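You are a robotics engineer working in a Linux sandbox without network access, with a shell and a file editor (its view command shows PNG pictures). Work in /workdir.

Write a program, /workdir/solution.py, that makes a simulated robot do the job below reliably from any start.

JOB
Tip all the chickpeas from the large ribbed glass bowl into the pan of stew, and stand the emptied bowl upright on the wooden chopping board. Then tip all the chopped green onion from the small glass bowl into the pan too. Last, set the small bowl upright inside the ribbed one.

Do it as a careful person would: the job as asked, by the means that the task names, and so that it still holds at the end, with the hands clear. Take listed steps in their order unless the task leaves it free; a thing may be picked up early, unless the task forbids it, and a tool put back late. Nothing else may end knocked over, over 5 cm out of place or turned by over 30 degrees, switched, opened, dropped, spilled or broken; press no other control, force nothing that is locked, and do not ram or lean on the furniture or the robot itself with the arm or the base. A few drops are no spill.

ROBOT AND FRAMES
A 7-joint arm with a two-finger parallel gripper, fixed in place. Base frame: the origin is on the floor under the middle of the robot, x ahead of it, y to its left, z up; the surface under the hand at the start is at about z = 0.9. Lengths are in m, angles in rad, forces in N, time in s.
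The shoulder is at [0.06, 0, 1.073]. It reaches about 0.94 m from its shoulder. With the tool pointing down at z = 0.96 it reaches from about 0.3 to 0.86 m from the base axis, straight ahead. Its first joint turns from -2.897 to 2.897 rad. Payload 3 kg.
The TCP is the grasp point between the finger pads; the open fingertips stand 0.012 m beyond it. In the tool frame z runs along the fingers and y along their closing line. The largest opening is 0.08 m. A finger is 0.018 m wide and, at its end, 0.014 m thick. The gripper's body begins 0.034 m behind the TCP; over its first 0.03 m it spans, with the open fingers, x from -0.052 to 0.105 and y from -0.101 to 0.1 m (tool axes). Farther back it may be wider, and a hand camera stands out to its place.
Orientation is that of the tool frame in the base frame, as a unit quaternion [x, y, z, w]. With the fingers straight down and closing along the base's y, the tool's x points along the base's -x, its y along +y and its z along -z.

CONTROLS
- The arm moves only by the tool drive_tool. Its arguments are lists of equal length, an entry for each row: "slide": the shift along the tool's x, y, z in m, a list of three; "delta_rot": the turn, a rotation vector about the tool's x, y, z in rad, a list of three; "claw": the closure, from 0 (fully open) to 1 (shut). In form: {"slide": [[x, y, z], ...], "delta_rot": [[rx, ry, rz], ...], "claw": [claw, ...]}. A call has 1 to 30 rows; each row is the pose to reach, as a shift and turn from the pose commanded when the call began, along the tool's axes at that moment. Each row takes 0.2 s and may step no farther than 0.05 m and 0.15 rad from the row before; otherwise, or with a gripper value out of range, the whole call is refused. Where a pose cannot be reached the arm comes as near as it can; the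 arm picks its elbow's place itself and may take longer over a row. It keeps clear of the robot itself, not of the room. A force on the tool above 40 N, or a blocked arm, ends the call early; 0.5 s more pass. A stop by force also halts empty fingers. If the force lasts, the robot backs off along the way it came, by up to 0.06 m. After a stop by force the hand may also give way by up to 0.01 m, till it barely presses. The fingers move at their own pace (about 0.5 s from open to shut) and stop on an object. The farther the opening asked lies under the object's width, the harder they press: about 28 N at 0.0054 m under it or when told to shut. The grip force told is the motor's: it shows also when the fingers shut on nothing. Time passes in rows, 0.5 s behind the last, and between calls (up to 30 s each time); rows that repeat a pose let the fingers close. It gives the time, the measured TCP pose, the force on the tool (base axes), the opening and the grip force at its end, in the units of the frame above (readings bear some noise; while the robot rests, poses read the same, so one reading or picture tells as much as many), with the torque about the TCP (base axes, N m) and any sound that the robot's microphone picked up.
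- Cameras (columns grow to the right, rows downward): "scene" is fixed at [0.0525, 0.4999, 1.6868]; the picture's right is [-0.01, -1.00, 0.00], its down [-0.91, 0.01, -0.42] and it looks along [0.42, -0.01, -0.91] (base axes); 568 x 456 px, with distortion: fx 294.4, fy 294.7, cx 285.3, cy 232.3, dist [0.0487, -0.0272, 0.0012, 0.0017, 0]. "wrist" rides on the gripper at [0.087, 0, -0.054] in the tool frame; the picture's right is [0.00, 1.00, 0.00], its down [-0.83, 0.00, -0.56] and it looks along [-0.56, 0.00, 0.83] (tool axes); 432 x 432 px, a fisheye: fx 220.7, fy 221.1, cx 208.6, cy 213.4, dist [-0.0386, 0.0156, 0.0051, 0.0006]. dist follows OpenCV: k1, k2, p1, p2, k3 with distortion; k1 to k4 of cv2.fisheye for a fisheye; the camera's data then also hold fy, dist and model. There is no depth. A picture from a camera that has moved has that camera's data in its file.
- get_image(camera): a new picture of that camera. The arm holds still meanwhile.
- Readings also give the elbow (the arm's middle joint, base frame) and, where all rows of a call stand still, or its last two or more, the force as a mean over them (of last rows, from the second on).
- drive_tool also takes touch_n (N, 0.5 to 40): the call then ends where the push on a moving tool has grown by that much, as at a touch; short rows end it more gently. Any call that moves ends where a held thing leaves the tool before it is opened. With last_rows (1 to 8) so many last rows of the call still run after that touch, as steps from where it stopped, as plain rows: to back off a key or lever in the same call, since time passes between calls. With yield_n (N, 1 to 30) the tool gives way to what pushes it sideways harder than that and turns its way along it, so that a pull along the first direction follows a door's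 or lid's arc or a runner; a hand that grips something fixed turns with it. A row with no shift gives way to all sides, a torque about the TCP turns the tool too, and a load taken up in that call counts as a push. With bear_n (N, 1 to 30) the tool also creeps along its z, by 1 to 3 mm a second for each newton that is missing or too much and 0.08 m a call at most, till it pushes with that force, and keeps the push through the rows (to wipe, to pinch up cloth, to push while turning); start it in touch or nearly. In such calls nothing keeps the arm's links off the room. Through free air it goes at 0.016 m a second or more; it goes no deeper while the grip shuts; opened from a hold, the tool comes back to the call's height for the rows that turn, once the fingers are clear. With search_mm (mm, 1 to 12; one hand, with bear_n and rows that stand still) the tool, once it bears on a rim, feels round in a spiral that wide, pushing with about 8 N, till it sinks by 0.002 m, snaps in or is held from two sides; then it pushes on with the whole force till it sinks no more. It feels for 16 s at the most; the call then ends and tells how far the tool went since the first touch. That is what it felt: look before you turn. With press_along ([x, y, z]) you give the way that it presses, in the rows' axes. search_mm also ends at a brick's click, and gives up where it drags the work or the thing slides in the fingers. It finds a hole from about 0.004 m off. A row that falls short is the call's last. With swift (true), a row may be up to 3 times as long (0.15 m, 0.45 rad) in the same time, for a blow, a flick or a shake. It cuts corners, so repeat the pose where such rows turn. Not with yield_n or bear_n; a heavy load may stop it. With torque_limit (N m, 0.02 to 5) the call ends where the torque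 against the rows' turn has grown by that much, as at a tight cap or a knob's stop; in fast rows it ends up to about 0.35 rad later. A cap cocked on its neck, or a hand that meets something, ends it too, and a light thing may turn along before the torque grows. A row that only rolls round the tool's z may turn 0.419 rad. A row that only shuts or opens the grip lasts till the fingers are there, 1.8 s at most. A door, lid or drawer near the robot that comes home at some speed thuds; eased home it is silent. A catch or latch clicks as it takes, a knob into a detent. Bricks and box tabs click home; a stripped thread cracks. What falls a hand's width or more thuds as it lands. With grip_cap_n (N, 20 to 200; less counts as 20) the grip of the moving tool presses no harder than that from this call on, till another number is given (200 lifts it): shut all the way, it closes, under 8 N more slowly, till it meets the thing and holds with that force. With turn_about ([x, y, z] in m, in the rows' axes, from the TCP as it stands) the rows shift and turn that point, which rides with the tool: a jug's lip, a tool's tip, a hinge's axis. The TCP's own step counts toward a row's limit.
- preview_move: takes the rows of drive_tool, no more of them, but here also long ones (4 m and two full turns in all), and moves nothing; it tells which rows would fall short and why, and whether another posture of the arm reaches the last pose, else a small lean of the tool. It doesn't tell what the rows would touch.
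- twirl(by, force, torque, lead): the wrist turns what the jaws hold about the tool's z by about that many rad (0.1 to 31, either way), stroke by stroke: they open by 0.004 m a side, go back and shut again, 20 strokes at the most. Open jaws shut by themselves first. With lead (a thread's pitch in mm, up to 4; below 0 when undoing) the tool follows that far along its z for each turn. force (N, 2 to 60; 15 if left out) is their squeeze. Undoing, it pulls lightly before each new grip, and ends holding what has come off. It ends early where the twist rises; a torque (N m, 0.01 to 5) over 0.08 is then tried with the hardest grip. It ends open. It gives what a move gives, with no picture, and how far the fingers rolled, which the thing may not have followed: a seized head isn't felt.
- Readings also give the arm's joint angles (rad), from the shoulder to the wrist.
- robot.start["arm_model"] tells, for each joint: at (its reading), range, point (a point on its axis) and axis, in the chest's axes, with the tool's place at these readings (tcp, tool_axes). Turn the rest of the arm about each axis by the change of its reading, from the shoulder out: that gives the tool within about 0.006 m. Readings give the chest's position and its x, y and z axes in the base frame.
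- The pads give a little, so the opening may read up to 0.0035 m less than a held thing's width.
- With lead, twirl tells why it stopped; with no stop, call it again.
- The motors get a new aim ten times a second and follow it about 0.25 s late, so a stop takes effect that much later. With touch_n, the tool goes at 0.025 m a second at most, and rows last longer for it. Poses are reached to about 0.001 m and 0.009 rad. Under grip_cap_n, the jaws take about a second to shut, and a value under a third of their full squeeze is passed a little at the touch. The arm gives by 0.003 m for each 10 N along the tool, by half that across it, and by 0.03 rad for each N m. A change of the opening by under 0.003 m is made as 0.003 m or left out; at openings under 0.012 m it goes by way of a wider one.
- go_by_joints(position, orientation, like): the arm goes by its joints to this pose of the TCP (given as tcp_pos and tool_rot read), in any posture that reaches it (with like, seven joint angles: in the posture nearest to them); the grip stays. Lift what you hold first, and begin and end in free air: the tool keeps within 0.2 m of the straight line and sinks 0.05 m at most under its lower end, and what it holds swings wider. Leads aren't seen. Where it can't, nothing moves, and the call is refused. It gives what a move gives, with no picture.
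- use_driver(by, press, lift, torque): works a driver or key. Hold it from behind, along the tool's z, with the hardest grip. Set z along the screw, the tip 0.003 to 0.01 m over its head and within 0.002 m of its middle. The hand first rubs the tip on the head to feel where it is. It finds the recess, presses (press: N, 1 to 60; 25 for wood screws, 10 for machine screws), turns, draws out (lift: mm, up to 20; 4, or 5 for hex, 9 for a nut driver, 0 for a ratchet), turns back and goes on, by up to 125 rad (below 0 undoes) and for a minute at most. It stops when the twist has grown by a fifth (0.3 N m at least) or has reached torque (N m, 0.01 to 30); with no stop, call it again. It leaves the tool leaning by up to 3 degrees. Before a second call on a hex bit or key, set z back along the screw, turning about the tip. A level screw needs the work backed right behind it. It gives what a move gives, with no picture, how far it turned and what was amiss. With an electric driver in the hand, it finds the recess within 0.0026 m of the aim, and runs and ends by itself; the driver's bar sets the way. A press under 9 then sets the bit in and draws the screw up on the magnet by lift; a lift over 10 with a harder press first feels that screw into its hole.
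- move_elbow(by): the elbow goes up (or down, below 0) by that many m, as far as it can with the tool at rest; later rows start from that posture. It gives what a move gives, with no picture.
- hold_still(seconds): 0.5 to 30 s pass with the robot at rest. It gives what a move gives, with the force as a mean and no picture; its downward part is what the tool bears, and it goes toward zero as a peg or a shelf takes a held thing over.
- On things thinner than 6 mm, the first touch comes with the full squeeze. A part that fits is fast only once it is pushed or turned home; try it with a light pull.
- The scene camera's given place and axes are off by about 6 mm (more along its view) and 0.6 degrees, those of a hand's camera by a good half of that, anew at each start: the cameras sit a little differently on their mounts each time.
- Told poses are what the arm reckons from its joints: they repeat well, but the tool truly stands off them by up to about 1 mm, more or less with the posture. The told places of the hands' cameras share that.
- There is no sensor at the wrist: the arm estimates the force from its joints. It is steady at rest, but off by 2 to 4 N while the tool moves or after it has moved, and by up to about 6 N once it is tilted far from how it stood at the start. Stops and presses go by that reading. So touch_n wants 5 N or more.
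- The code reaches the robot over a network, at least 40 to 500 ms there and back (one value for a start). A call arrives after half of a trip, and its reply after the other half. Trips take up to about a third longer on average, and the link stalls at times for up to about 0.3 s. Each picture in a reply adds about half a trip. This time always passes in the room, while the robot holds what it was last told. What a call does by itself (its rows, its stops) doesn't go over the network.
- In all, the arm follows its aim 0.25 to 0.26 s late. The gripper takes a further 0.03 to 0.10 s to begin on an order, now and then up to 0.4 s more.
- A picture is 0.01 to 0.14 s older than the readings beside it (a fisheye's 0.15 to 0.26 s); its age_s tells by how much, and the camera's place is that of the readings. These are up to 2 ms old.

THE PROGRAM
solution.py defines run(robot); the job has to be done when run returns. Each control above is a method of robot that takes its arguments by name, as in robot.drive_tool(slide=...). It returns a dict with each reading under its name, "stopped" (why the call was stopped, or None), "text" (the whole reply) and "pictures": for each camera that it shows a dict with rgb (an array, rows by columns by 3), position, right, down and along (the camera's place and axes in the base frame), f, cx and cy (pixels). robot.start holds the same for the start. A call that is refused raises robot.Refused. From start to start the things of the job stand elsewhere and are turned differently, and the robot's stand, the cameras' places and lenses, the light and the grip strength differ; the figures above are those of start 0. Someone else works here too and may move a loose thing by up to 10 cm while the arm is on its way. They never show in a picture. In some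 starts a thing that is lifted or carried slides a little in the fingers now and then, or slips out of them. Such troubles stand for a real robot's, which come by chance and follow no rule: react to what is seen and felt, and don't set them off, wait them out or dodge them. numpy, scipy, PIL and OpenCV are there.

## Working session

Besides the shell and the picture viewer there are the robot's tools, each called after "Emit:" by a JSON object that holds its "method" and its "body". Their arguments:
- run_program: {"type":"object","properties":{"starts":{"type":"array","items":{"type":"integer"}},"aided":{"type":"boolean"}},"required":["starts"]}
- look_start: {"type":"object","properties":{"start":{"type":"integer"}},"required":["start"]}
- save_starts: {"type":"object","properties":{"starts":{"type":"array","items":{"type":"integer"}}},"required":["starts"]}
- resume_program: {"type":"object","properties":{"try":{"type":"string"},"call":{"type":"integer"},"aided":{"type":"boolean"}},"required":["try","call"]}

Start 0 reads:
time_s: 0.0
tcp_pos: [0.3286, 0.3124, 1.3666]
tool_rot: [-0.002, 1.0, -0.002, 0.003]
force: [0.0, 0.0, 0.0]
moment: [0.0, 0.0, 0.0]
opening: 0.08
finger_force: 0.0
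joint angles: [0.773, -0.34, 0.066, 1.66, 0.017, 1.82, 0.838]
elbow: [0.0361, -0.0161, 1.3981]
chest position: [-0.0, -0.0, 1.0731]
chest axes: [[1.0, 0.0, 0.0], [0.0, 1.0, 0.0], [0.0, 0.0, 1.0]]
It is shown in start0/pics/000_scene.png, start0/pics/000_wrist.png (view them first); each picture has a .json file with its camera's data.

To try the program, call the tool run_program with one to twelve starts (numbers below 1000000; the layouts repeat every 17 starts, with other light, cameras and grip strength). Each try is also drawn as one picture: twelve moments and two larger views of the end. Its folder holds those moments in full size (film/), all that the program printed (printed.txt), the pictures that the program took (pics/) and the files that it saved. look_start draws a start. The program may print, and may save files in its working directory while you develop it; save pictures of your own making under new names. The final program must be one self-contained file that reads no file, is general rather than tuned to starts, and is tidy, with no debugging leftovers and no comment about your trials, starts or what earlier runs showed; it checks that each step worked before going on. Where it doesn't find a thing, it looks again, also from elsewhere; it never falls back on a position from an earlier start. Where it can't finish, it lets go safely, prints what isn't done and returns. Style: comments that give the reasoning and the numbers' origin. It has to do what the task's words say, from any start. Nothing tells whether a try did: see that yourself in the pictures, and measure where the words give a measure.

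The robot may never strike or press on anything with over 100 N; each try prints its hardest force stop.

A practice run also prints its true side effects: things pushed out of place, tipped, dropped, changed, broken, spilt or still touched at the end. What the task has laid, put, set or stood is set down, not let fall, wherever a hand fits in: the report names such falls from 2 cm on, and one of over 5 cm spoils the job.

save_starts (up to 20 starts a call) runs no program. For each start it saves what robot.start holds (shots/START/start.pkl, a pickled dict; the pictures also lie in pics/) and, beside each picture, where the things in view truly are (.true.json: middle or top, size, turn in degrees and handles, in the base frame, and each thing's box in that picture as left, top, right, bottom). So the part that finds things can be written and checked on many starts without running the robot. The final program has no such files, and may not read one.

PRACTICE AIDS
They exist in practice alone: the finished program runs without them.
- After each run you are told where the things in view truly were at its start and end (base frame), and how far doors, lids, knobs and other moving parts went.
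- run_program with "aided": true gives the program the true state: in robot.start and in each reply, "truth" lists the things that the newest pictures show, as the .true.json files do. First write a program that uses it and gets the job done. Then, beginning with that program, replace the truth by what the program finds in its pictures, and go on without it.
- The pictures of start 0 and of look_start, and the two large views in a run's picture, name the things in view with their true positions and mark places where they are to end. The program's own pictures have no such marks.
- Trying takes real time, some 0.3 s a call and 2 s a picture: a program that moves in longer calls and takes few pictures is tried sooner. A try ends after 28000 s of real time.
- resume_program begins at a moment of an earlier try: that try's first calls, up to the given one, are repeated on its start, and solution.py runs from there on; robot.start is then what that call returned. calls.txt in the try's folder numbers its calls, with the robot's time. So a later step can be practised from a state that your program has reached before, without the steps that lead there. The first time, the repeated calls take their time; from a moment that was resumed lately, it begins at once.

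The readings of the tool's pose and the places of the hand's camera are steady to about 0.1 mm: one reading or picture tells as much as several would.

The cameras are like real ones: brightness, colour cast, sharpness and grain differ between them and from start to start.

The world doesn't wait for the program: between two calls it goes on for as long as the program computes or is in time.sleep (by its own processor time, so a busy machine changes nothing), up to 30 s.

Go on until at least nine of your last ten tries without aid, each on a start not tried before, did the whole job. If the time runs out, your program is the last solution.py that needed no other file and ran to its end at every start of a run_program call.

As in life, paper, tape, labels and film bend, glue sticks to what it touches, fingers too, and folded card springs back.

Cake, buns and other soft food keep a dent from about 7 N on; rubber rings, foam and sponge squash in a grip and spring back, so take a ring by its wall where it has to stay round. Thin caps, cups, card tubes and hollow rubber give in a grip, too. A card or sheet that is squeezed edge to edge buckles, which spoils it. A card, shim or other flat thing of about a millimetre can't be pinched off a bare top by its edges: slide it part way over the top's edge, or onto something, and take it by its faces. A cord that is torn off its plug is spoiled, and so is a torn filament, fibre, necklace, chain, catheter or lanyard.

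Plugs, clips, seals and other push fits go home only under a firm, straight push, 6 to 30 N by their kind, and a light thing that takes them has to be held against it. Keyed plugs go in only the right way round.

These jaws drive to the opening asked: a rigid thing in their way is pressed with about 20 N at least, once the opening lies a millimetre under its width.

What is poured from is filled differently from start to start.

```bash
cd /workdir; ls -laR . | head -50; cat start0/pics/*.json; nproc; free -g; python3 -c "import cv2, scipy, numpy; print(cv2.__version__, scipy.__version__, numpy.__version__)"
```

```text
.:
total 16
drwxr-xr-x  4 agent agent 4096 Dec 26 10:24 .
drwxr-xr-x 22 root  root  4096 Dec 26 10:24 ..
drwxr-xr-x  2 agent agent 4096 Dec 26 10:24 pics
drwxr-xr-x  3 agent agent 4096 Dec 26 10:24 start0

./pics:
total 8
drwxr-xr-x 2 agent agent 4096 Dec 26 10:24 .
drwxr-xr-x 4 agent agent 4096 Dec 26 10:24 ..

./start0:
total 12
drwxr-xr-x 3 agent agent 4096 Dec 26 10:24 .
drwxr-xr-x 4 agent agent 4096 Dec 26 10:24 ..
drwxr-xr-x 2 agent agent 4096 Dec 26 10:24 pics

./start0/pics:
total 656
drwxr-xr-x 2 agent agent   4096 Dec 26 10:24 .
drwxr-xr-x 3 agent agent   4096 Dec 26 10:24 ..
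-rw-r--r-- 1 agent agent    276 Jan  1  1970 000_scene.json
-rw-r--r-- 1 agent agent 390964 Jan  1  1970 000_scene.png
-rw-r--r-- 1 agent agent    272 Jan  1  1970 000_wrist.json
-rw-r--r-- 1 agent agent 261882 Jan  1  1970 000_wrist.png
{"position": [0.0525, 0.4999, 1.6868], "right": [-0.0141, -0.9999, 0.0], "down": [-0.9061, 0.0128, -0.4228], "along": [0.4228, -0.006, -0.9062], "f": 294.4, "cx": 285.3, "cy": 232.3, "fy": 294.7, "dist": [0.0487, -0.0272, 0.0012, 0.0017, 0], "model": "radial", "age_s": 0.022}{"position": [0.243, 0.3125, 1.4193], "right": [-0.0038, 1.0, -0.0031], "down": [0.8242, 0.0049, 0.5663], "along": [0.5663, -0.0004, -0.8242], "f": 220.7, "cx": 208.6, "cy": 213.4, "fy": 221.1, "dist": [-0.0386, 0.0156, 0.0051, 0.0006], "model": "fisheye", "age_s": 0.188}2
               total        used        free      shared  buff/cache   available
Mem:               3           0           3           0           0           3
Swap:              0           0           0
4.12.0 1.16.1 2.3.5
```

View /workdir/start0/pics/000_scene.png

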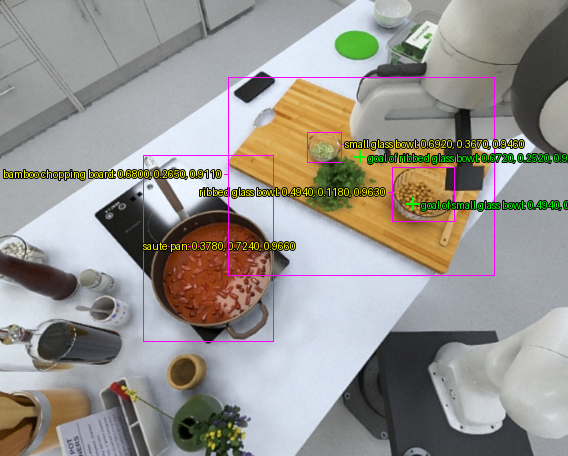

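View /workdir/start0/pics/000_wrist.png

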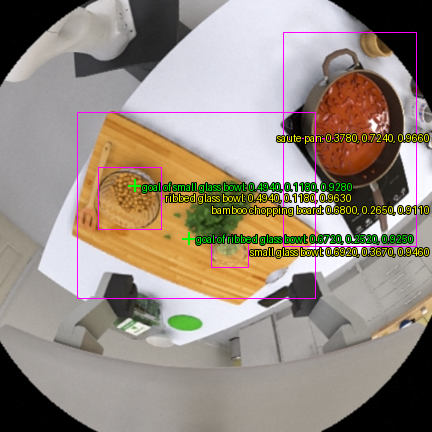

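Emit:
{"method": "save_starts", "body": {"starts": [0,1,2,3,4,5,6,7,8,9,10,11,12,13,14,15,16]}}

```text
shots/0: start.pkl, pics/000_scene.true.json, pics/000_wrist.true.json
shots/1: start.pkl, pics/000_scene.true.json, pics/000_wrist.true.json
shots/2: start.pkl, pics/000_scene.true.json, pics/000_wrist.true.json
shots/3: start.pkl, pics/000_scene.true.json, pics/000_wrist.true.json
shots/4: start.pkl, pics/000_scene.true.json, pics/000_wrist.true.json
shots/5: start.pkl, pics/000_scene.true.json, pics/000_wrist.true.json
shots/6: start.pkl, pics/000_scene.true.json, pics/000_wrist.true.json
shots/7: start.pkl, pics/000_scene.true.json, pics/000_wrist.true.json
shots/8: start.pkl, pics/000_scene.true.json, pics/000_wrist.true.json
shots/9: start.pkl, pics/000_scene.true.json, pics/000_wrist.true.json
shots/10: start.pkl, pics/000_scene.true.json, pics/000_wrist.true.json
shots/11: start.pkl, pics/000_scene.true.json, pics/000_wrist.true.json
shots/12: start.pkl, pics/000_scene.true.json, pics/000_wrist.true.json
shots/13: start.pkl, pics/000_scene.true.json, pics/000_wrist.true.json
shots/14: start.pkl, pics/000_scene.true.json, pics/000_wrist.true.json
shots/15: start.pkl, pics/000_scene.true.json, pics/000_wrist.true.json
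shots/16: start.pkl, pics/000_scene.true.json, pics/000_wrist.true.json
```

```bash
cd /workdir; ls -R shots/0; cat shots/0/pics/000_scene.true.json; echo; cat shots/0/pics/000_wrist.true.json; echo; python3 -c "
import pickle
d=pickle.load(open('shots/0/start.pkl','rb'))
for k,v in d.items():
    if k=='pictures':
        for c,p in v.items():
            print(c,{a:(b if a!='rgb' else b.shape) for a,b in p.items()})
    else: print(k,v)
"
```

```text
shots/0:
pics
start.pkl

shots/0/pics:
000_scene.json
000_scene.png
000_scene.true.json
000_wrist.json
000_wrist.png
000_wrist.true.json
{"time_s": 0.0, "things": [{"name": "ribbed glass bowl", "centre": [0.494, 0.118, 0.963], "size": [0.159, 0.157, 0.081], "yaw": -112.0, "tilt": 0, "foot_top_z": [0.922, 1.003], "box": [392, 167, 454, 221]}, {"name": "saute pan", "centre": [0.378, 0.724, 0.966], "size": [0.582, 0.296, 0.123], "yaw": 34.0, "tilt": 0, "foot_top_z": [0.904, 1.027], "handles": [[0.523, 0.82, 1.005]], "box": [143, 155, 273, 341]}, {"name": "bamboo chopping board", "centre": [0.68, 0.265, 0.911], "size": [0.751, 0.457, 0.022], "yaw": -122.0, "tilt": 0, "foot_top_z": [0.9, 0.922], "box": [228, 77, 494, 275]}, {"name": "small glass bowl", "centre": [0.692, 0.367, 0.946], "size": [0.105, 0.103, 0.047], "yaw": -122.0, "tilt": 0, "foot_top_z": [0.922, 0.969], "box": [307, 132, 341, 162]}, {"name": "chickpea bowl", "top": [0.494, 0.118, 0.928], "size": [0.061, 0.061], "yaw": -112.0}]}
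{"time_s": 0.0, "things": [{"name": "ribbed glass bowl", "centre": [0.494, 0.118, 0.963], "size": [0.159, 0.157, 0.081], "yaw": -112.0, "tilt": 0, "foot_top_z": [0.922, 1.003], "box": [98, 167, 161, 229]}, {"name": "saute pan", "centre": [0.378, 0.724, 0.966], "size": [0.582, 0.296, 0.123], "yaw": 34.0, "tilt": 0, "foot_top_z": [0.904, 1.027], "handles": [[0.523, 0.82, 1.005]], "box": [283, 32, 416, 246]}, {"name": "bamboo chopping board", "centre": [0.68, 0.265, 0.911], "size": [0.751, 0.457, 0.022], "yaw": -122.0, "tilt": 0, "foot_top_z": [0.9, 0.922], "box": [77, 112, 315, 298]}, {"name": "small glass bowl", "centre": [0.692, 0.367, 0.946], "size": [0.105, 0.103, 0.047], "yaw": -122.0, "tilt": 0, "foot_top_z": [0.922, 0.969], "box": [211, 237, 248, 267]}, {"name": "chickpea bowl", "top": [0.494, 0.118, 0.928], "size": [0.061, 0.061], "yaw": -112.0}]}
stopped None
text time_s: 0.0
tcp_pos: [0.3286, 0.3124, 1.3666]
tool_rot: [-0.002, 1.0, -0.002, 0.003]
force: [0.0, 0.0, 0.0]
moment: [0.0, 0.0, 0.0]
opening: 0.08
finger_force: 0.0
joint angles: [0.773, -0.34, 0.066, 1.66, 0.017, 1.82, 0.838]
elbow: [0.0361, -0.0161, 1.3981]
chest position: [-0.0, -0.0, 1.0731]
chest axes: [[1.0, 0.0, 0.0], [0.0, 1.0, 0.0], [0.0, 0.0, 1.0]]
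time_s 0.0
tcp_pos [0.3286, 0.3124, 1.3666]
tool_rot [-0.002, 1.0, -0.002, 0.003]
force [0.0, 0.0, 0.0]
moment [0.0, 0.0, 0.0]
opening 0.08
finger_force 0.0
joint angles [0.773, -0.34, 0.066, 1.66, 0.017, 1.82, 0.838]
elbow [0.0361, -0.0161, 1.3981]
chest position [-0.0, -0.0, 1.0731]
chest axes [[1.0, 0.0, 0.0], [0.0, 1.0, 0.0], [0.0, 0.0, 1.0]]
scene {'position': array([0.0525, 0.4999, 1.6868]), 'right': array([-0.0141, -0.9999,  0.    ]), 'down': array([-0.9061,  0.0128, -0.4228]), 'along': array([ 0.4228, -0.006 , -0.9062]), 'f': 294.4, 'cx': 285.3, 'cy': 232.3, 'fy': 294.7, 'dist': array([ 0.0487, -0.0272,  0.0012,  0.0017,  0.    ]), 'model': 'radial', 'age_s': 0.022, 'rgb': (456, 568, 3)}
wrist {'position': array([0.243 , 0.3125, 1.4193]), 'right': array([-0.0038,  1.    , -0.0031]), 'down': array([0.8242, 0.0049, 0.5663]), 'along': array([ 5.663e-01, -4.000e-04, -8.242e-01]), 'f': 220.7, 'cx': 208.6, 'cy': 213.4, 'fy': 221.1, 'dist': array([-0.0386,  0.0156,  0.0051,  0.0006]), 'model': 'fisheye', 'age_s': 0.188, 'rgb': (432, 432, 3)}
arm_model {'at': [0.7737, -0.34104, 0.06597, 1.66033, 0.01693, 1.82073, 0.83706], 'range': [[-2.86234, 2.86234], [-1.72788, 1.72788], [-2.86234, 2.86234], [0.10472, 3.03687], [-2.86234, 2.86234], [-0.57596, 3.12414], [-3.64774, 2.07694]], 'point': [[0.06, 0.0, 0.0], [0.06, 0.0, 0.0], [-0.0156, -0.0738, 0.2978], [0.0361, -0.0157, 0.3253], [0.2689, 0.2476, 0.5005], [0.2689, 0.2476, 0.5005], [0.3282, 0.3128, 0.3936]], 'axis': [[0.0, 0.0, 1.0], [-0.6987, 0.7154, 0.0], [-0.2393, -0.2337, 0.9424], [-0.7417, 0.6704, -0.022], [0.6455, 0.7223, 0.2482], [-0.7446, 0.6675, -0.0057], [0.0048, -0.0031, -1.0]], 'slides': [False, False, False, False, False, False, False], 'tcp': [0.3287, 0.3125, 0.2936], 'tool_axes': [[-1.0, -0.0029, -0.0048], [-0.0029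, 1.0, -0.0032], [0.0048, -0.0031, -1.0]]}
```

```bash
cd /workdir; python3 -c "
import json,pickle
for s in range(17):
    d=pickle.load(open(f'shots/{s}/start.pkl','rb'))
    print(s, d['tcp_pos'], d['tool_rot'], d['chest position'], d['pictures']['scene']['position'], d['pictures']['scene']['along'])
    t=json.load(open(f'shots/{s}/pics/000_scene.true.json'))
    for x in t['things']:
        print('    ',x['name'],x.get('centre',x.get('top')),x['size'],x['yaw'],x.get('foot_top_z'),x.get('handles'))
"
python3 -c "
from PIL import Image
import pickle,numpy as np
for c in ['scene','wrist']:
  ims=[pickle.load(open(f'shots/{s}/start.pkl','rb'))['pictures'][c]['rgb'] for s in range(17)]
  ims.append(ims[0]*0)
  for k in range(3):
    a=np.vstack([np.hstack(ims[k*6+r*3:k*6+r*3+3]) for r in range(2)])
    Image.fromarray(a).save(f'pics/m_{c}{k}.png')
"
```

```text
0 [0.3286, 0.3124, 1.3666] [-0.002, 1.0, -0.002, 0.003] [-0.0, -0.0, 1.0731] [0.0525 0.4999 1.6868] [ 0.4228 -0.006  -0.9062]
     ribbed glass bowl [0.494, 0.118, 0.963] [0.159, 0.157, 0.081] -112.0 [0.922, 1.003] None
     saute pan [0.378, 0.724, 0.966] [0.582, 0.296, 0.123] 34.0 [0.904, 1.027] [[0.523, 0.82, 1.005]]
     bamboo chopping board [0.68, 0.265, 0.911] [0.751, 0.457, 0.022] -122.0 [0.9, 0.922] None
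     small glass bowl [0.692, 0.367, 0.946] [0.105, 0.103, 0.047] -122.0 [0.922, 0.969] None
     chickpea bowl [0.494, 0.118, 0.928] [0.061, 0.061] -112.0 None None
1 [0.4499, -0.2545, 1.3483] [0.0, 1.0, 0.0, 0.0] [0.0001, -0.0001, 1.073] [ 0.0537 -0.4971  1.5287] [ 0.6322  0.4896 -0.6005]
     ribbed glass bowl [0.81, -0.121, 0.963] [0.159, 0.157, 0.081] 11.0 [0.922, 1.003] None
     saute pan [0.68, 0.445, 0.966] [0.582, 0.296, 0.123] -11.0 [0.904, 1.027] [[0.85, 0.41, 1.005]]
     bamboo chopping board [0.585, -0.048, 0.911] [0.751, 0.457, 0.022] 1.0 [0.9, 0.922] None
     small glass bowl [0.493, -0.095, 0.946] [0.105, 0.103, 0.047] 1.0 [0.922, 0.969] None
2 [0.4285, 0.1675, 1.3282] [0.0, 1.0, 0.0, 0.0] [-0.0, -0.0, 1.0728] [ 0.0524 -0.497   1.6877] [ 0.4044  0.5211 -0.7516]
     ribbed glass bowl [0.791, -0.264, 0.963] [0.159, 0.157, 0.081] 6.0 [0.922, 1.003] None
     saute pan [0.68, 0.345, 0.966] [0.582, 0.296, 0.123] -11.0 [0.904, 1.027] [[0.85, 0.31, 1.005]]
     bamboo chopping board [0.573, -0.172, 0.911] [0.751, 0.457, 0.022] -4.0 [0.9, 0.922] None
     small glass bowl [0.477, -0.211, 0.946] [0.105, 0.103, 0.047] -4.0 [0.922, 0.969] None
     chickpea bowl [0.791, -0.264, 0.928] [0.061, 0.061] 6.0 None None
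3 [0.3642, 0.2822, 1.3418] [0.0, 1.0, 0.0, 0.0] [0.0, 0.0, 1.073] [0.3987 0.6485 1.6857] [-0.2207 -0.2523 -0.9421]
     ribbed glass bowl [0.281, 0.567, 0.963] [0.159, 0.157, 0.081] -35.0 [0.922, 1.003] None
     saute pan [0.612, 0.478, 0.966] [0.582, 0.296, 0.123] -146.0 [0.904, 1.027] [[0.467, 0.382, 1.005]]
     bamboo chopping board [0.179, 0.78, 0.911] [0.751, 0.457, 0.022] -45.0 [0.9, 0.922] None
     small glass bowl [0.082, 0.815, 0.946] [0.105, 0.103, 0.047] -45.0 [0.922, 0.969] None
     chickpea bowl [0.281, 0.567, 0.928] [0.061, 0.061] -35.0 None NoneTraceback (most recent call last):
  File "<string>", line 8, in <module>
    print('    ',x['name'],x.get('centre',x.get('top')),x['size'],x['yaw'],x.get('foot_top_z'),x.get('handles'))
                                                        ~^^^^^^^^
KeyError: 'size'
```

View /workdir/pics/m_scene0.png

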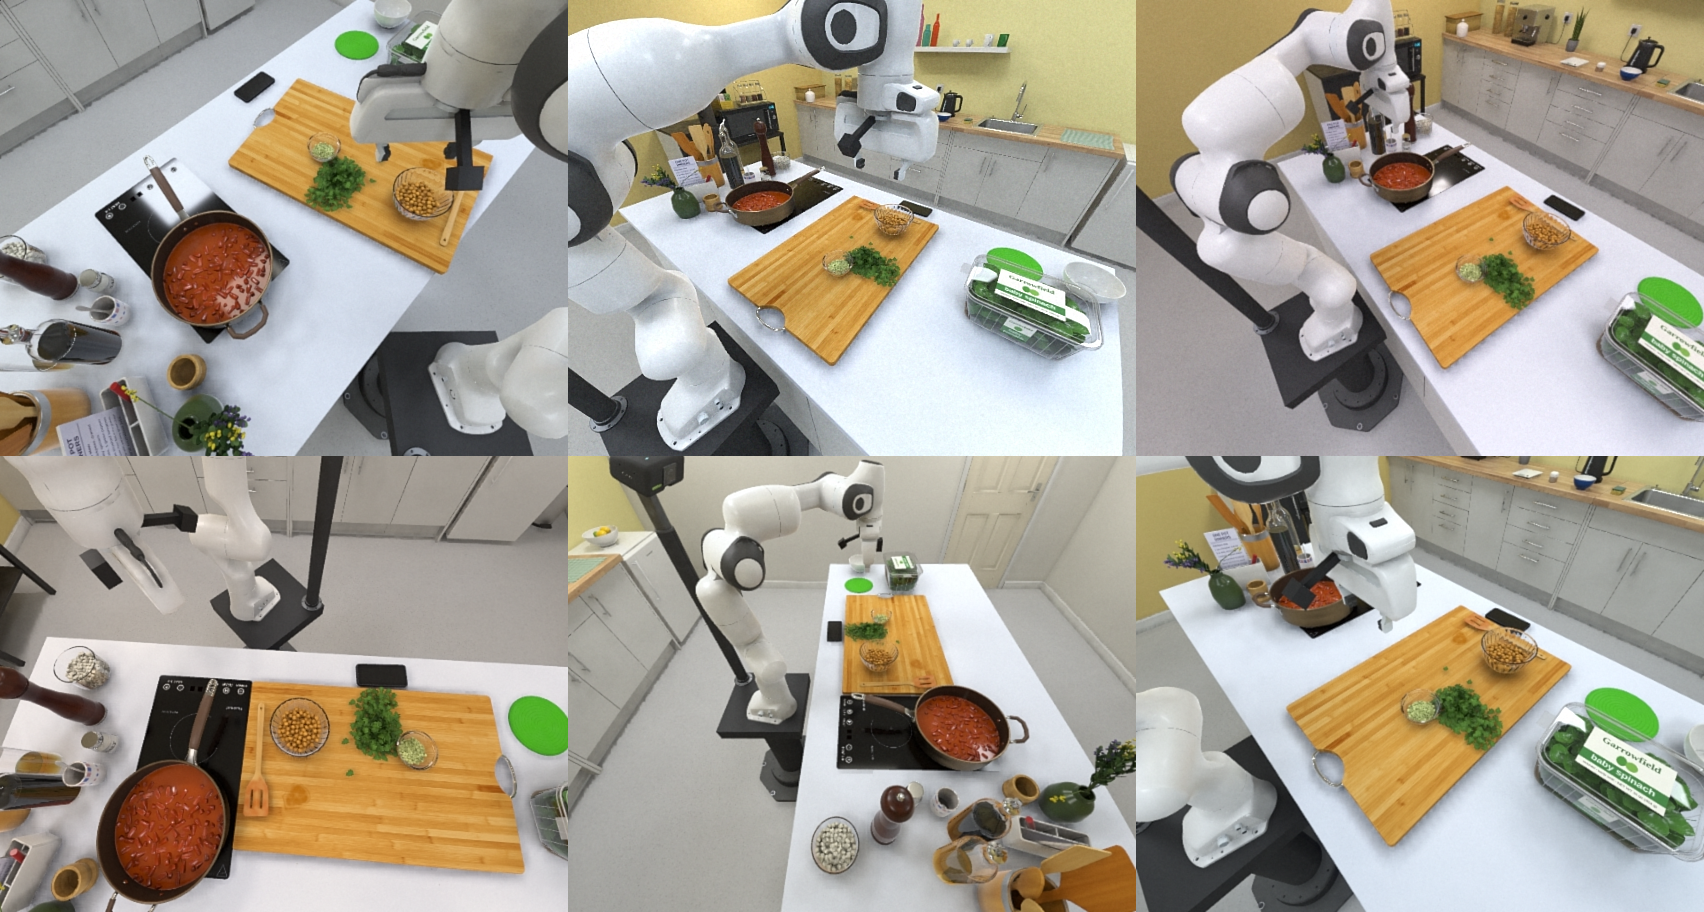

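View /workdir/pics/m_scene1.png

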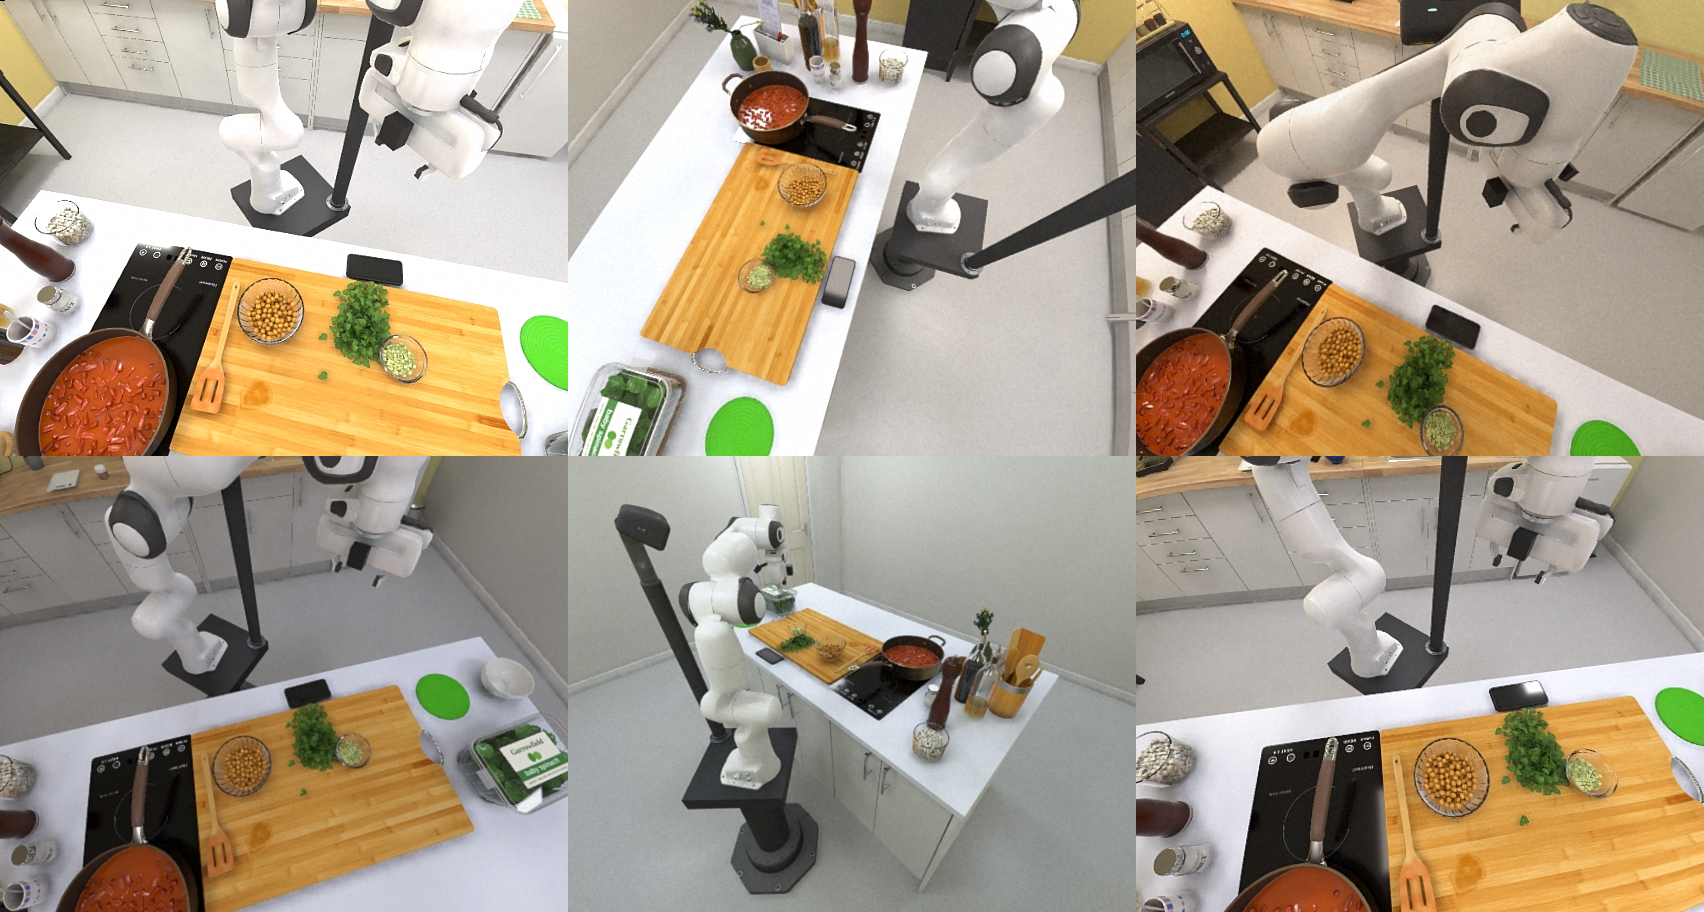

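```bash
cd /workdir; python3 -c "
import json,pickle
for s in range(17):
    d=pickle.load(open(f'shots/{s}/start.pkl','rb'))
    print(s, d['tcp_pos'], d['tool_rot'], d['joint angles'], d['pictures']['scene']['position'])
    t=json.load(open(f'shots/{s}/pics/000_scene.true.json'))
    for x in t['things']:
        if x['name']=='chickpea bowl': continue
        print('    ',x['name'][:12],x.get('centre',x.get('top')),x.get('yaw'),x.get('foot_top_z'),x.get('handles',''), '' if 'size' in x else x)
"
```

```text
0 [0.3286, 0.3124, 1.3666] [-0.002, 1.0, -0.002, 0.003] [0.773, -0.34, 0.066, 1.66, 0.017, 1.82, 0.838] [0.0525 0.4999 1.6868]
     ribbed glass [0.494, 0.118, 0.963] -112.0 [0.922, 1.003]  
     saute pan [0.378, 0.724, 0.966] 34.0 [0.904, 1.027] [[0.523, 0.82, 1.005]] 
     bamboo chopp [0.68, 0.265, 0.911] -122.0 [0.9, 0.922]  
     small glass  [0.692, 0.367, 0.946] -122.0 [0.922, 0.969]  
1 [0.4499, -0.2545, 1.3483] [0.0, 1.0, 0.0, 0.0] [-0.311, -0.208, -0.223, 1.574, -0.047, 1.77, -0.538] [ 0.0537 -0.4971  1.5287]
     ribbed glass [0.81, -0.121, 0.963] 11.0 [0.922, 1.003]  
     saute pan [0.68, 0.445, 0.966] -11.0 [0.904, 1.027] [[0.85, 0.41, 1.005]] 
     bamboo chopp [0.585, -0.048, 0.911] 1.0 [0.9, 0.922]  
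     small glass  [0.493, -0.095, 0.946] 1.0 [0.922, 0.969]  
2 [0.4285, 0.1675, 1.3282] [0.0, 1.0, 0.0, 0.0] [0.307, -0.412, 0.086, 1.829, 0.035, 1.723, 0.391] [ 0.0524 -0.497   1.6877]
     ribbed glass [0.791, -0.264, 0.963] 6.0 [0.922, 1.003]  
     saute pan [0.68, 0.345, 0.966] -11.0 [0.904, 1.027] [[0.85, 0.31, 1.005]] 
     bamboo chopp [0.573, -0.172, 0.911] -4.0 [0.9, 0.922]  
     small glass  [0.477, -0.211, 0.946] -4.0 [0.922, 0.969]  
3 [0.3642, 0.2822, 1.3418] [0.0, 1.0, 0.0, 0.0] [0.649, -0.367, 0.073, 1.754, 0.026, 1.754, 0.723] [0.3987 0.6485 1.6857]
     ribbed glass [0.281, 0.567, 0.963] -35.0 [0.922, 1.003]  
     saute pan [0.612, 0.478, 0.966] -146.0 [0.904, 1.027] [[0.467, 0.382, 1.005]] 
     bamboo chopp [0.179, 0.78, 0.911] -45.0 [0.9, 0.922]  
     small glass  [0.082, 0.815, 0.946] -45.0 [0.922, 0.969]  
     pepper mill  [0.711, 0.114, 1.177] None None [[0.711, 0.114, 1.18]] {'name': 'pepper mill head', 'centre': [0.711, 0.114, 1.177], 'handles': [[0.711, 0.114, 1.18]], 'moves': 'turns', 'axis': [0.0, 0.0, 1.0], 'pivot': [0.711, 0.114, 1.179], 'now': -0.0, 'shut_open': [0.0, 360.0], 'box': [-20, 210, 27, 243]}
     front zone k [0.396, 0.286, 0.904] None None [[0.396, 0.286, 0.906]] {'name': 'front zone key', 'centre': [0.396, 0.286, 0.904], 'handles': [[0.396, 0.286, 0.906]], 'moves': 'slides', 'axis': [0.0, 0.0, -1.0], 'now': -0.0, 'shut_open': [0.0, 0.002]}
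     rear zone ke [0.363, 0.318, 0.904] None None [[0.363, 0.318, 0.906]] {'name': 'rear zone key', 'centre': [0.363, 0.318, 0.904], 'handles': [[0.363, 0.318, 0.906]], 'moves': 'slides', 'axis': [0.0, 0.0, -1.0], 'now': -0.0, 'shut_open': [0.0, 0.002], 'box': [223, 231, 229, 237]}
     hob power ke [0.331, 0.351, 0.904] None None [[0.331, 0.351, 0.906]] {'name': 'hob power key', 'centre': [0.331, 0.351, 0.904], 'handles': [[0.331, 0.351, 0.906]], 'moves': 'slides', 'axis': [0.0, 0.0, -1.0], 'now': -0.0, 'shut_open': [0.0, 0.002], 'box': [238, 232, 244, 238]}
4 [0.4448, 0.3186, 1.2582] [0.0, 1.0, 0.0, 0.0] [0.672, -0.182, 0.017, 1.792, 0.003, 1.529, 0.689] [ 0.3999 -0.6463  1.6866]
     ribbed glass [0.5, 0.102, 0.963] -80.0 [0.922, 1.003]  
     saute pan [0.67, -0.195, 0.966] 169.0 [0.904, 1.027] [[0.5, -0.16, 1.005]] 
     bamboo chopp [0.578, 0.325, 0.911] -90.0 [0.9, 0.922]  
     small glass  [0.534, 0.418, 0.946] -90.0 [0.922, 0.969]  
     phone [0.298, 0.358, 0.905] -88.0 [0.9, 0.91]  
5 [0.4292, -0.1646, 1.2677] [-0.001, 1.0, -0.002, -0.002] [-0.356, -0.463, -0.047, 2.033, -0.024, 1.574, -0.4] [ 0.2227 -0.4972  1.5278]
     ribbed glass [0.832, -0.239, 0.963] 9.0 [0.922, 1.003]  
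     saute pan [0.679, 0.445, 0.966] -11.0 [0.904, 1.027] [[0.85, 0.41, 1.005]] 
     bamboo chopp [0.61, -0.158, 0.911] -1.0 [0.9, 0.922]  
     small glass  [0.516, -0.201, 0.946] -1.0 [0.922, 0.969]  
6 [0.0489, 0.4561, 1.3486] [0.0, 1.0, 0.0, 0.0] [1.03, -0.265, 0.454, 1.604, 0.117, 1.775, 1.492] [0.3983 0.6475 1.6862]
     ribbed glass [0.317, 0.461, 0.963] -35.0 [0.922, 1.003]  
     saute pan [0.647, 0.372, 0.966] -146.0 [0.904, 1.027] [[0.502, 0.276, 1.005]] 
     bamboo chopp [0.214, 0.675, 0.911] -45.0 [0.9, 0.922]  
     small glass  [0.117, 0.709, 0.946] -45.0 [0.922, 0.969]  
     phone [-0.007, 0.499, 0.905] -43.0 [0.9, 0.91]  
7 [0.483, -0.2212, 1.2973] [0.001, 1.0, 0.0, 0.001] [-0.422, -0.223, -0.051, 1.735, -0.01, 1.627, -0.471] [0.2206 0.498  1.6856]
     ribbed glass [0.5, 0.152, 0.963] -80.0 [0.922, 1.003]  
     saute pan [0.67, -0.145, 0.966] 168.0 [0.904, 1.027] [[0.5, -0.11, 1.005]] 
     bamboo chopp [0.579, 0.375, 0.911] -90.0 [0.9, 0.922]  
     small glass  [0.534, 0.468, 0.946] -90.0 [0.922, 0.969]  
     pepper mill  [0.483, -0.472, 1.177] None None [[0.483, -0.472, 1.18]] {'name': 'pepper mill head', 'centre': [0.483, -0.472, 1.177], 'handles': [[0.483, -0.472, 1.18]], 'moves': 'turns', 'axis': [0.0, 0.0, 1.0], 'pivot': [0.483, -0.472, 1.179], 'now': -0.0, 'shut_open': [0.0, 360.0], 'box': [285, -18, 304, 14]}
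     balsamic vin [0.695, -0.476, 1.193] -90.0 [1.152, 1.234]  
     lid [0.568, -0.392, 0.986] 150.0 [0.978, 0.994]  
     olive oil bo [0.64, -0.549, 1.193] -90.0 [1.152, 1.234]  
     pepper mill [0.483, -0.472, 1.025] -90.0 [0.9, 1.151]  
     minus key [0.382, -0.228, 0.904] None None [[0.382, -0.228, 0.906]] {'name': 'minus key', 'centre': [0.382, -0.228, 0.904], 'handles': [[0.382, -0.228, 0.906]], 'moves': 'slides', 'axis': [0.0, 0.0, -1.0], 'now': -0.0, 'shut_open': [0.0, 0.002]}
     salt jar [0.568, -0.392, 0.945] 150.0 [0.9, 0.991]  
     plus key [0.382, -0.272, 0.904] None None [[0.382, -0.272, 0.906]] {'name': 'plus key', 'centre': [0.382, -0.272, 0.904], 'handles': [[0.382, -0.272, 0.906]], 'moves': 'slides', 'axis': [0.0, 0.0, -1.0], 'now': -0.0, 'shut_open': [0.0, 0.002]}
     front zone k [0.382, -0.128, 0.904] None None [[0.382, -0.128, 0.906]] {'name': 'front zone key', 'centre': [0.382, -0.128, 0.904], 'handles': [[0.382, -0.128, 0.906]], 'moves': 'slides', 'axis': [0.0, 0.0, -1.0], 'now': -0.0, 'shut_open': [0.0, 0.002]}
     teaspoon [0.642, -0.424, 0.962] -129.0 [0.903, 1.02]  
     rear zone ke [0.382, -0.082, 0.904] None None [[0.382, -0.082, 0.906]] {'name': 'rear zone key', 'centre': [0.382, -0.082, 0.904], 'handles': [[0.382, -0.082, 0.906]], 'moves': 'slides', 'axis': [0.0, 0.0, -1.0], 'now': -0.0, 'shut_open': [0.0, 0.002]}
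8 [-0.1851, 0.4482, 1.3136] [0.001, 1.0, 0.001, -0.001] [0.778, 0.82, 2.056, 1.497, -0.78, 1.97, -3.643] [0.049  0.6472 1.6861]
     ribbed glass [0.246, 0.532, 0.963] -35.0 [0.922, 1.003]  
     saute pan [0.576, 0.442, 0.966] -146.0 [0.904, 1.027] [[0.432, 0.347, 1.005]] 
     bamboo chopp [0.144, 0.745, 0.911] -45.0 [0.9, 0.922]  
     small glass  [0.047, 0.779, 0.946] -45.0 [0.922, 0.969]  
     phone [-0.078, 0.57, 0.905] -43.0 [0.9, 0.91]  
9 [-0.0922, 0.5517, 1.3164] [0.0, 1.0, -0.001, 0.001] [1.689, 0.124, 0.168, 1.276, -0.021, 1.745, 1.852] [0.3977 0.6487 1.6859]
     ribbed glass [0.352, 0.497, 0.963] -35.0 [0.922, 1.003]  
     saute pan [0.682, 0.407, 0.966] -146.0 [0.904, 1.027] [[0.538, 0.311, 1.005]] 
     bamboo chopp [0.249, 0.71, 0.911] -45.0 [0.9, 0.922]  
     small glass  [0.152, 0.744, 0.946] -45.0 [0.922, 0.969]  
     phone [0.028, 0.535, 0.905] -43.0 [0.9, 0.91]  
10 [0.1243, 0.5413, 1.2796] [-0.001, 1.0, 0.0, 0.0] [1.408, -0.019, 0.042, 1.555, 0.002, 1.606, 1.45] [ 0.4001 -0.6455  1.6874]
     ribbed glass [0.317, 0.532, 0.963] -35.0 [0.922, 1.003]  
     saute pan [0.647, 0.443, 0.966] -146.0 [0.904, 1.027] [[0.502, 0.347, 1.005]] 
     bamboo chopp [0.214, 0.745, 0.911] -45.0 [0.9, 0.922]  
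     small glass  [0.117, 0.779, 0.946] -45.0 [0.922, 0.969]  
     phone [-0.007, 0.57, 0.905] -43.0 [0.9, 0.91]  
11 [-0.0698, 0.3922, 1.238] [-0.001, 1.0, 0.001, 0.0] [1.545, -0.475, 0.267, 2.103, 0.122, 1.497, 1.773] [0.3977 0.4983 1.5261]
     ribbed glass [0.281, 0.497, 0.963] -35.0 [0.922, 1.003]  
     saute pan [0.612, 0.407, 0.966] -146.0 [0.904, 1.027] [[0.467, 0.311, 1.005]] 
     bamboo chopp [0.179, 0.71, 0.911] -45.0 [0.9, 0.922]  
     small glass  [0.082, 0.744, 0.946] -45.0 [0.922, 0.969]  
     phone [-0.043, 0.535, 0.905] -43.0 [0.9, 0.91]  
12 [0.1506, 0.4613, 1.2787] [0.001, 1.0, 0.0, -0.001] [1.333, -0.26, 0.037, 1.82, 0.01, 1.58, 1.37] [0.3991 0.648  1.6857]
     ribbed glass [0.352, 0.496, 0.963] -35.0 [0.922, 1.003]  
     saute pan [0.682, 0.407, 0.966] -146.0 [0.904, 1.027] [[0.538, 0.311, 1.005]] 
     bamboo chopp [0.25, 0.71, 0.911] -45.0 [0.9, 0.922]  
     small glass  [0.153, 0.744, 0.946] -45.0 [0.922, 0.969]  
     phone [0.028, 0.535, 0.905] -43.0 [0.9, 0.91]  
13 [0.2956, 0.2441, 1.3339] [0.001, 1.0, 0.0, -0.001] [0.579, -0.599, 0.136, 1.953, 0.079, 1.782, 0.712] [0.399  0.4982 1.6857]
     ribbed glass [0.317, 0.532, 0.963] -35.0 [0.922, 1.003]  
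     saute pan [0.647, 0.442, 0.966] -146.0 [0.904, 1.027] [[0.502, 0.347, 1.005]] 
     bamboo chopp [0.214, 0.745, 0.911] -45.0 [0.9, 0.922]  
     small glass  [0.117, 0.779, 0.946] -45.0 [0.922, 0.969]  
     hob power ke [0.366, 0.315, 0.904] None None [[0.366, 0.315, 0.906]] {'name': 'hob power key', 'centre': [0.366, 0.315, 0.904], 'handles': [[0.366, 0.315, 0.906]], 'moves': 'slides', 'axis': [0.0, 0.0, -1.0], 'now': -0.0, 'shut_open': [0.0, 0.002], 'box': [264, 262, 271, 268]}
     rear zone ke [0.399, 0.283, 0.904] None None [[0.399, 0.283, 0.906]] {'name': 'rear zone key', 'centre': [0.399, 0.283, 0.904], 'handles': [[0.399, 0.283, 0.906]], 'moves': 'slides', 'axis': [0.0, 0.0, -1.0], 'now': -0.0, 'shut_open': [0.0, 0.002], 'box': [250, 258, 257, 264]}
14 [0.149, 0.3586, 1.3385] [0.0, 1.0, 0.0, 0.0] [1.166, -0.504, 0.106, 1.874, 0.052, 1.77, 1.271] [0.3994 0.6475 1.686 ]
     ribbed glass [0.281, 0.497, 0.963] -35.0 [0.922, 1.003]  
     saute pan [0.612, 0.407, 0.966] -146.0 [0.904, 1.027] [[0.467, 0.311, 1.005]] 
     bamboo chopp [0.179, 0.71, 0.911] -45.0 [0.9, 0.922]  
     small glass  [0.082, 0.744, 0.946] -45.0 [0.922, 0.969]  
15 [0.4434, 0.1972, 1.3205] [0.0, 1.0, 0.0, 0.0] [0.4, -0.342, 0.058, 1.789, 0.019, 1.693, 0.456] [0.0513 0.6471 1.6863]
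     ribbed glass [0.317, 0.532, 0.963] -35.0 [0.922, 1.003]  
     saute pan [0.647, 0.442, 0.966] -146.0 [0.904, 1.027] [[0.502, 0.347, 1.005]] 
     bamboo chopp [0.214, 0.745, 0.911] -45.0 [0.9, 0.922]  
     small glass  [0.117, 0.779, 0.946] -45.0 [0.922, 0.969]  
     pepper mill  [0.746, 0.078, 1.177] None None [[0.746, 0.078, 1.18]] {'name': 'pepper mill head', 'centre': [0.746, 0.078, 1.177], 'handles': [[0.746, 0.078, 1.18]], 'moves': 'turns', 'axis': [0.0, 0.0, 1.0], 'pivot': [0.746, 0.078, 1.179], 'now': -0.0, 'shut_open': [0.0, 360.0], 'box': [162, 110, 182, 135]}
     front zone k [0.431, 0.25, 0.904] None None [[0.431, 0.25, 0.906]] {'name': 'front zone key', 'centre': [0.431, 0.25, 0.904], 'handles': [[0.431, 0.25, 0.906]], 'moves': 'slides', 'axis': [0.0, 0.0, -1.0], 'now': -0.0, 'shut_open': [0.0, 0.002]}
     minus key [0.502, 0.18, 0.904] None None [[0.502, 0.18, 0.906]] {'name': 'minus key', 'centre': [0.502, 0.18, 0.904], 'handles': [[0.502, 0.18, 0.906]], 'moves': 'slides', 'axis': [0.0, 0.0, -1.0], 'now': -0.0, 'shut_open': [0.0, 0.002]}
     rear zone ke [0.399, 0.283, 0.904] None None [[0.399, 0.283, 0.906]] {'name': 'rear zone key', 'centre': [0.399, 0.283, 0.904], 'handles': [[0.399, 0.283, 0.906]], 'moves': 'slides', 'axis': [0.0, 0.0, -1.0], 'now': -0.0, 'shut_open': [0.0, 0.002]}
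     plus key [0.533, 0.148, 0.904] None None [[0.533, 0.148, 0.906]] {'name': 'plus key', 'centre': [0.533, 0.148, 0.904], 'handles': [[0.533, 0.148, 0.906]], 'moves': 'slides', 'axis': [0.0, 0.0, -1.0], 'now': -0.0, 'shut_open': [0.0, 0.002]}
     hob power ke [0.366, 0.315, 0.904] None None [[0.366, 0.315, 0.906]] {'name': 'hob power key', 'centre': [0.366, 0.315, 0.904], 'handles': [[0.366, 0.315, 0.906]], 'moves': 'slides', 'axis': [0.0, 0.0, -1.0], 'now': -0.0, 'shut_open': [0.0, 0.002]}
16 [-0.1232, 0.4056, 1.2771] [0.0, 1.0, 0.001, -0.001] [2.063, -0.337, -0.054, 1.901, -0.017, 1.578, 2.012] [0.3983 0.6473 1.5263]
     ribbed glass [0.281, 0.496, 0.963] -35.0 [0.922, 1.003]  
     saute pan [0.612, 0.407, 0.966] -146.0 [0.904, 1.027] [[0.467, 0.311, 1.005]] 
     bamboo chopp [0.179, 0.71, 0.911] -45.0 [0.9, 0.922]  
     small glass  [0.082, 0.744, 0.946] -45.0 [0.922, 0.969]  
     phone [-0.042, 0.535, 0.905] -43.0 [0.9, 0.91]  
```

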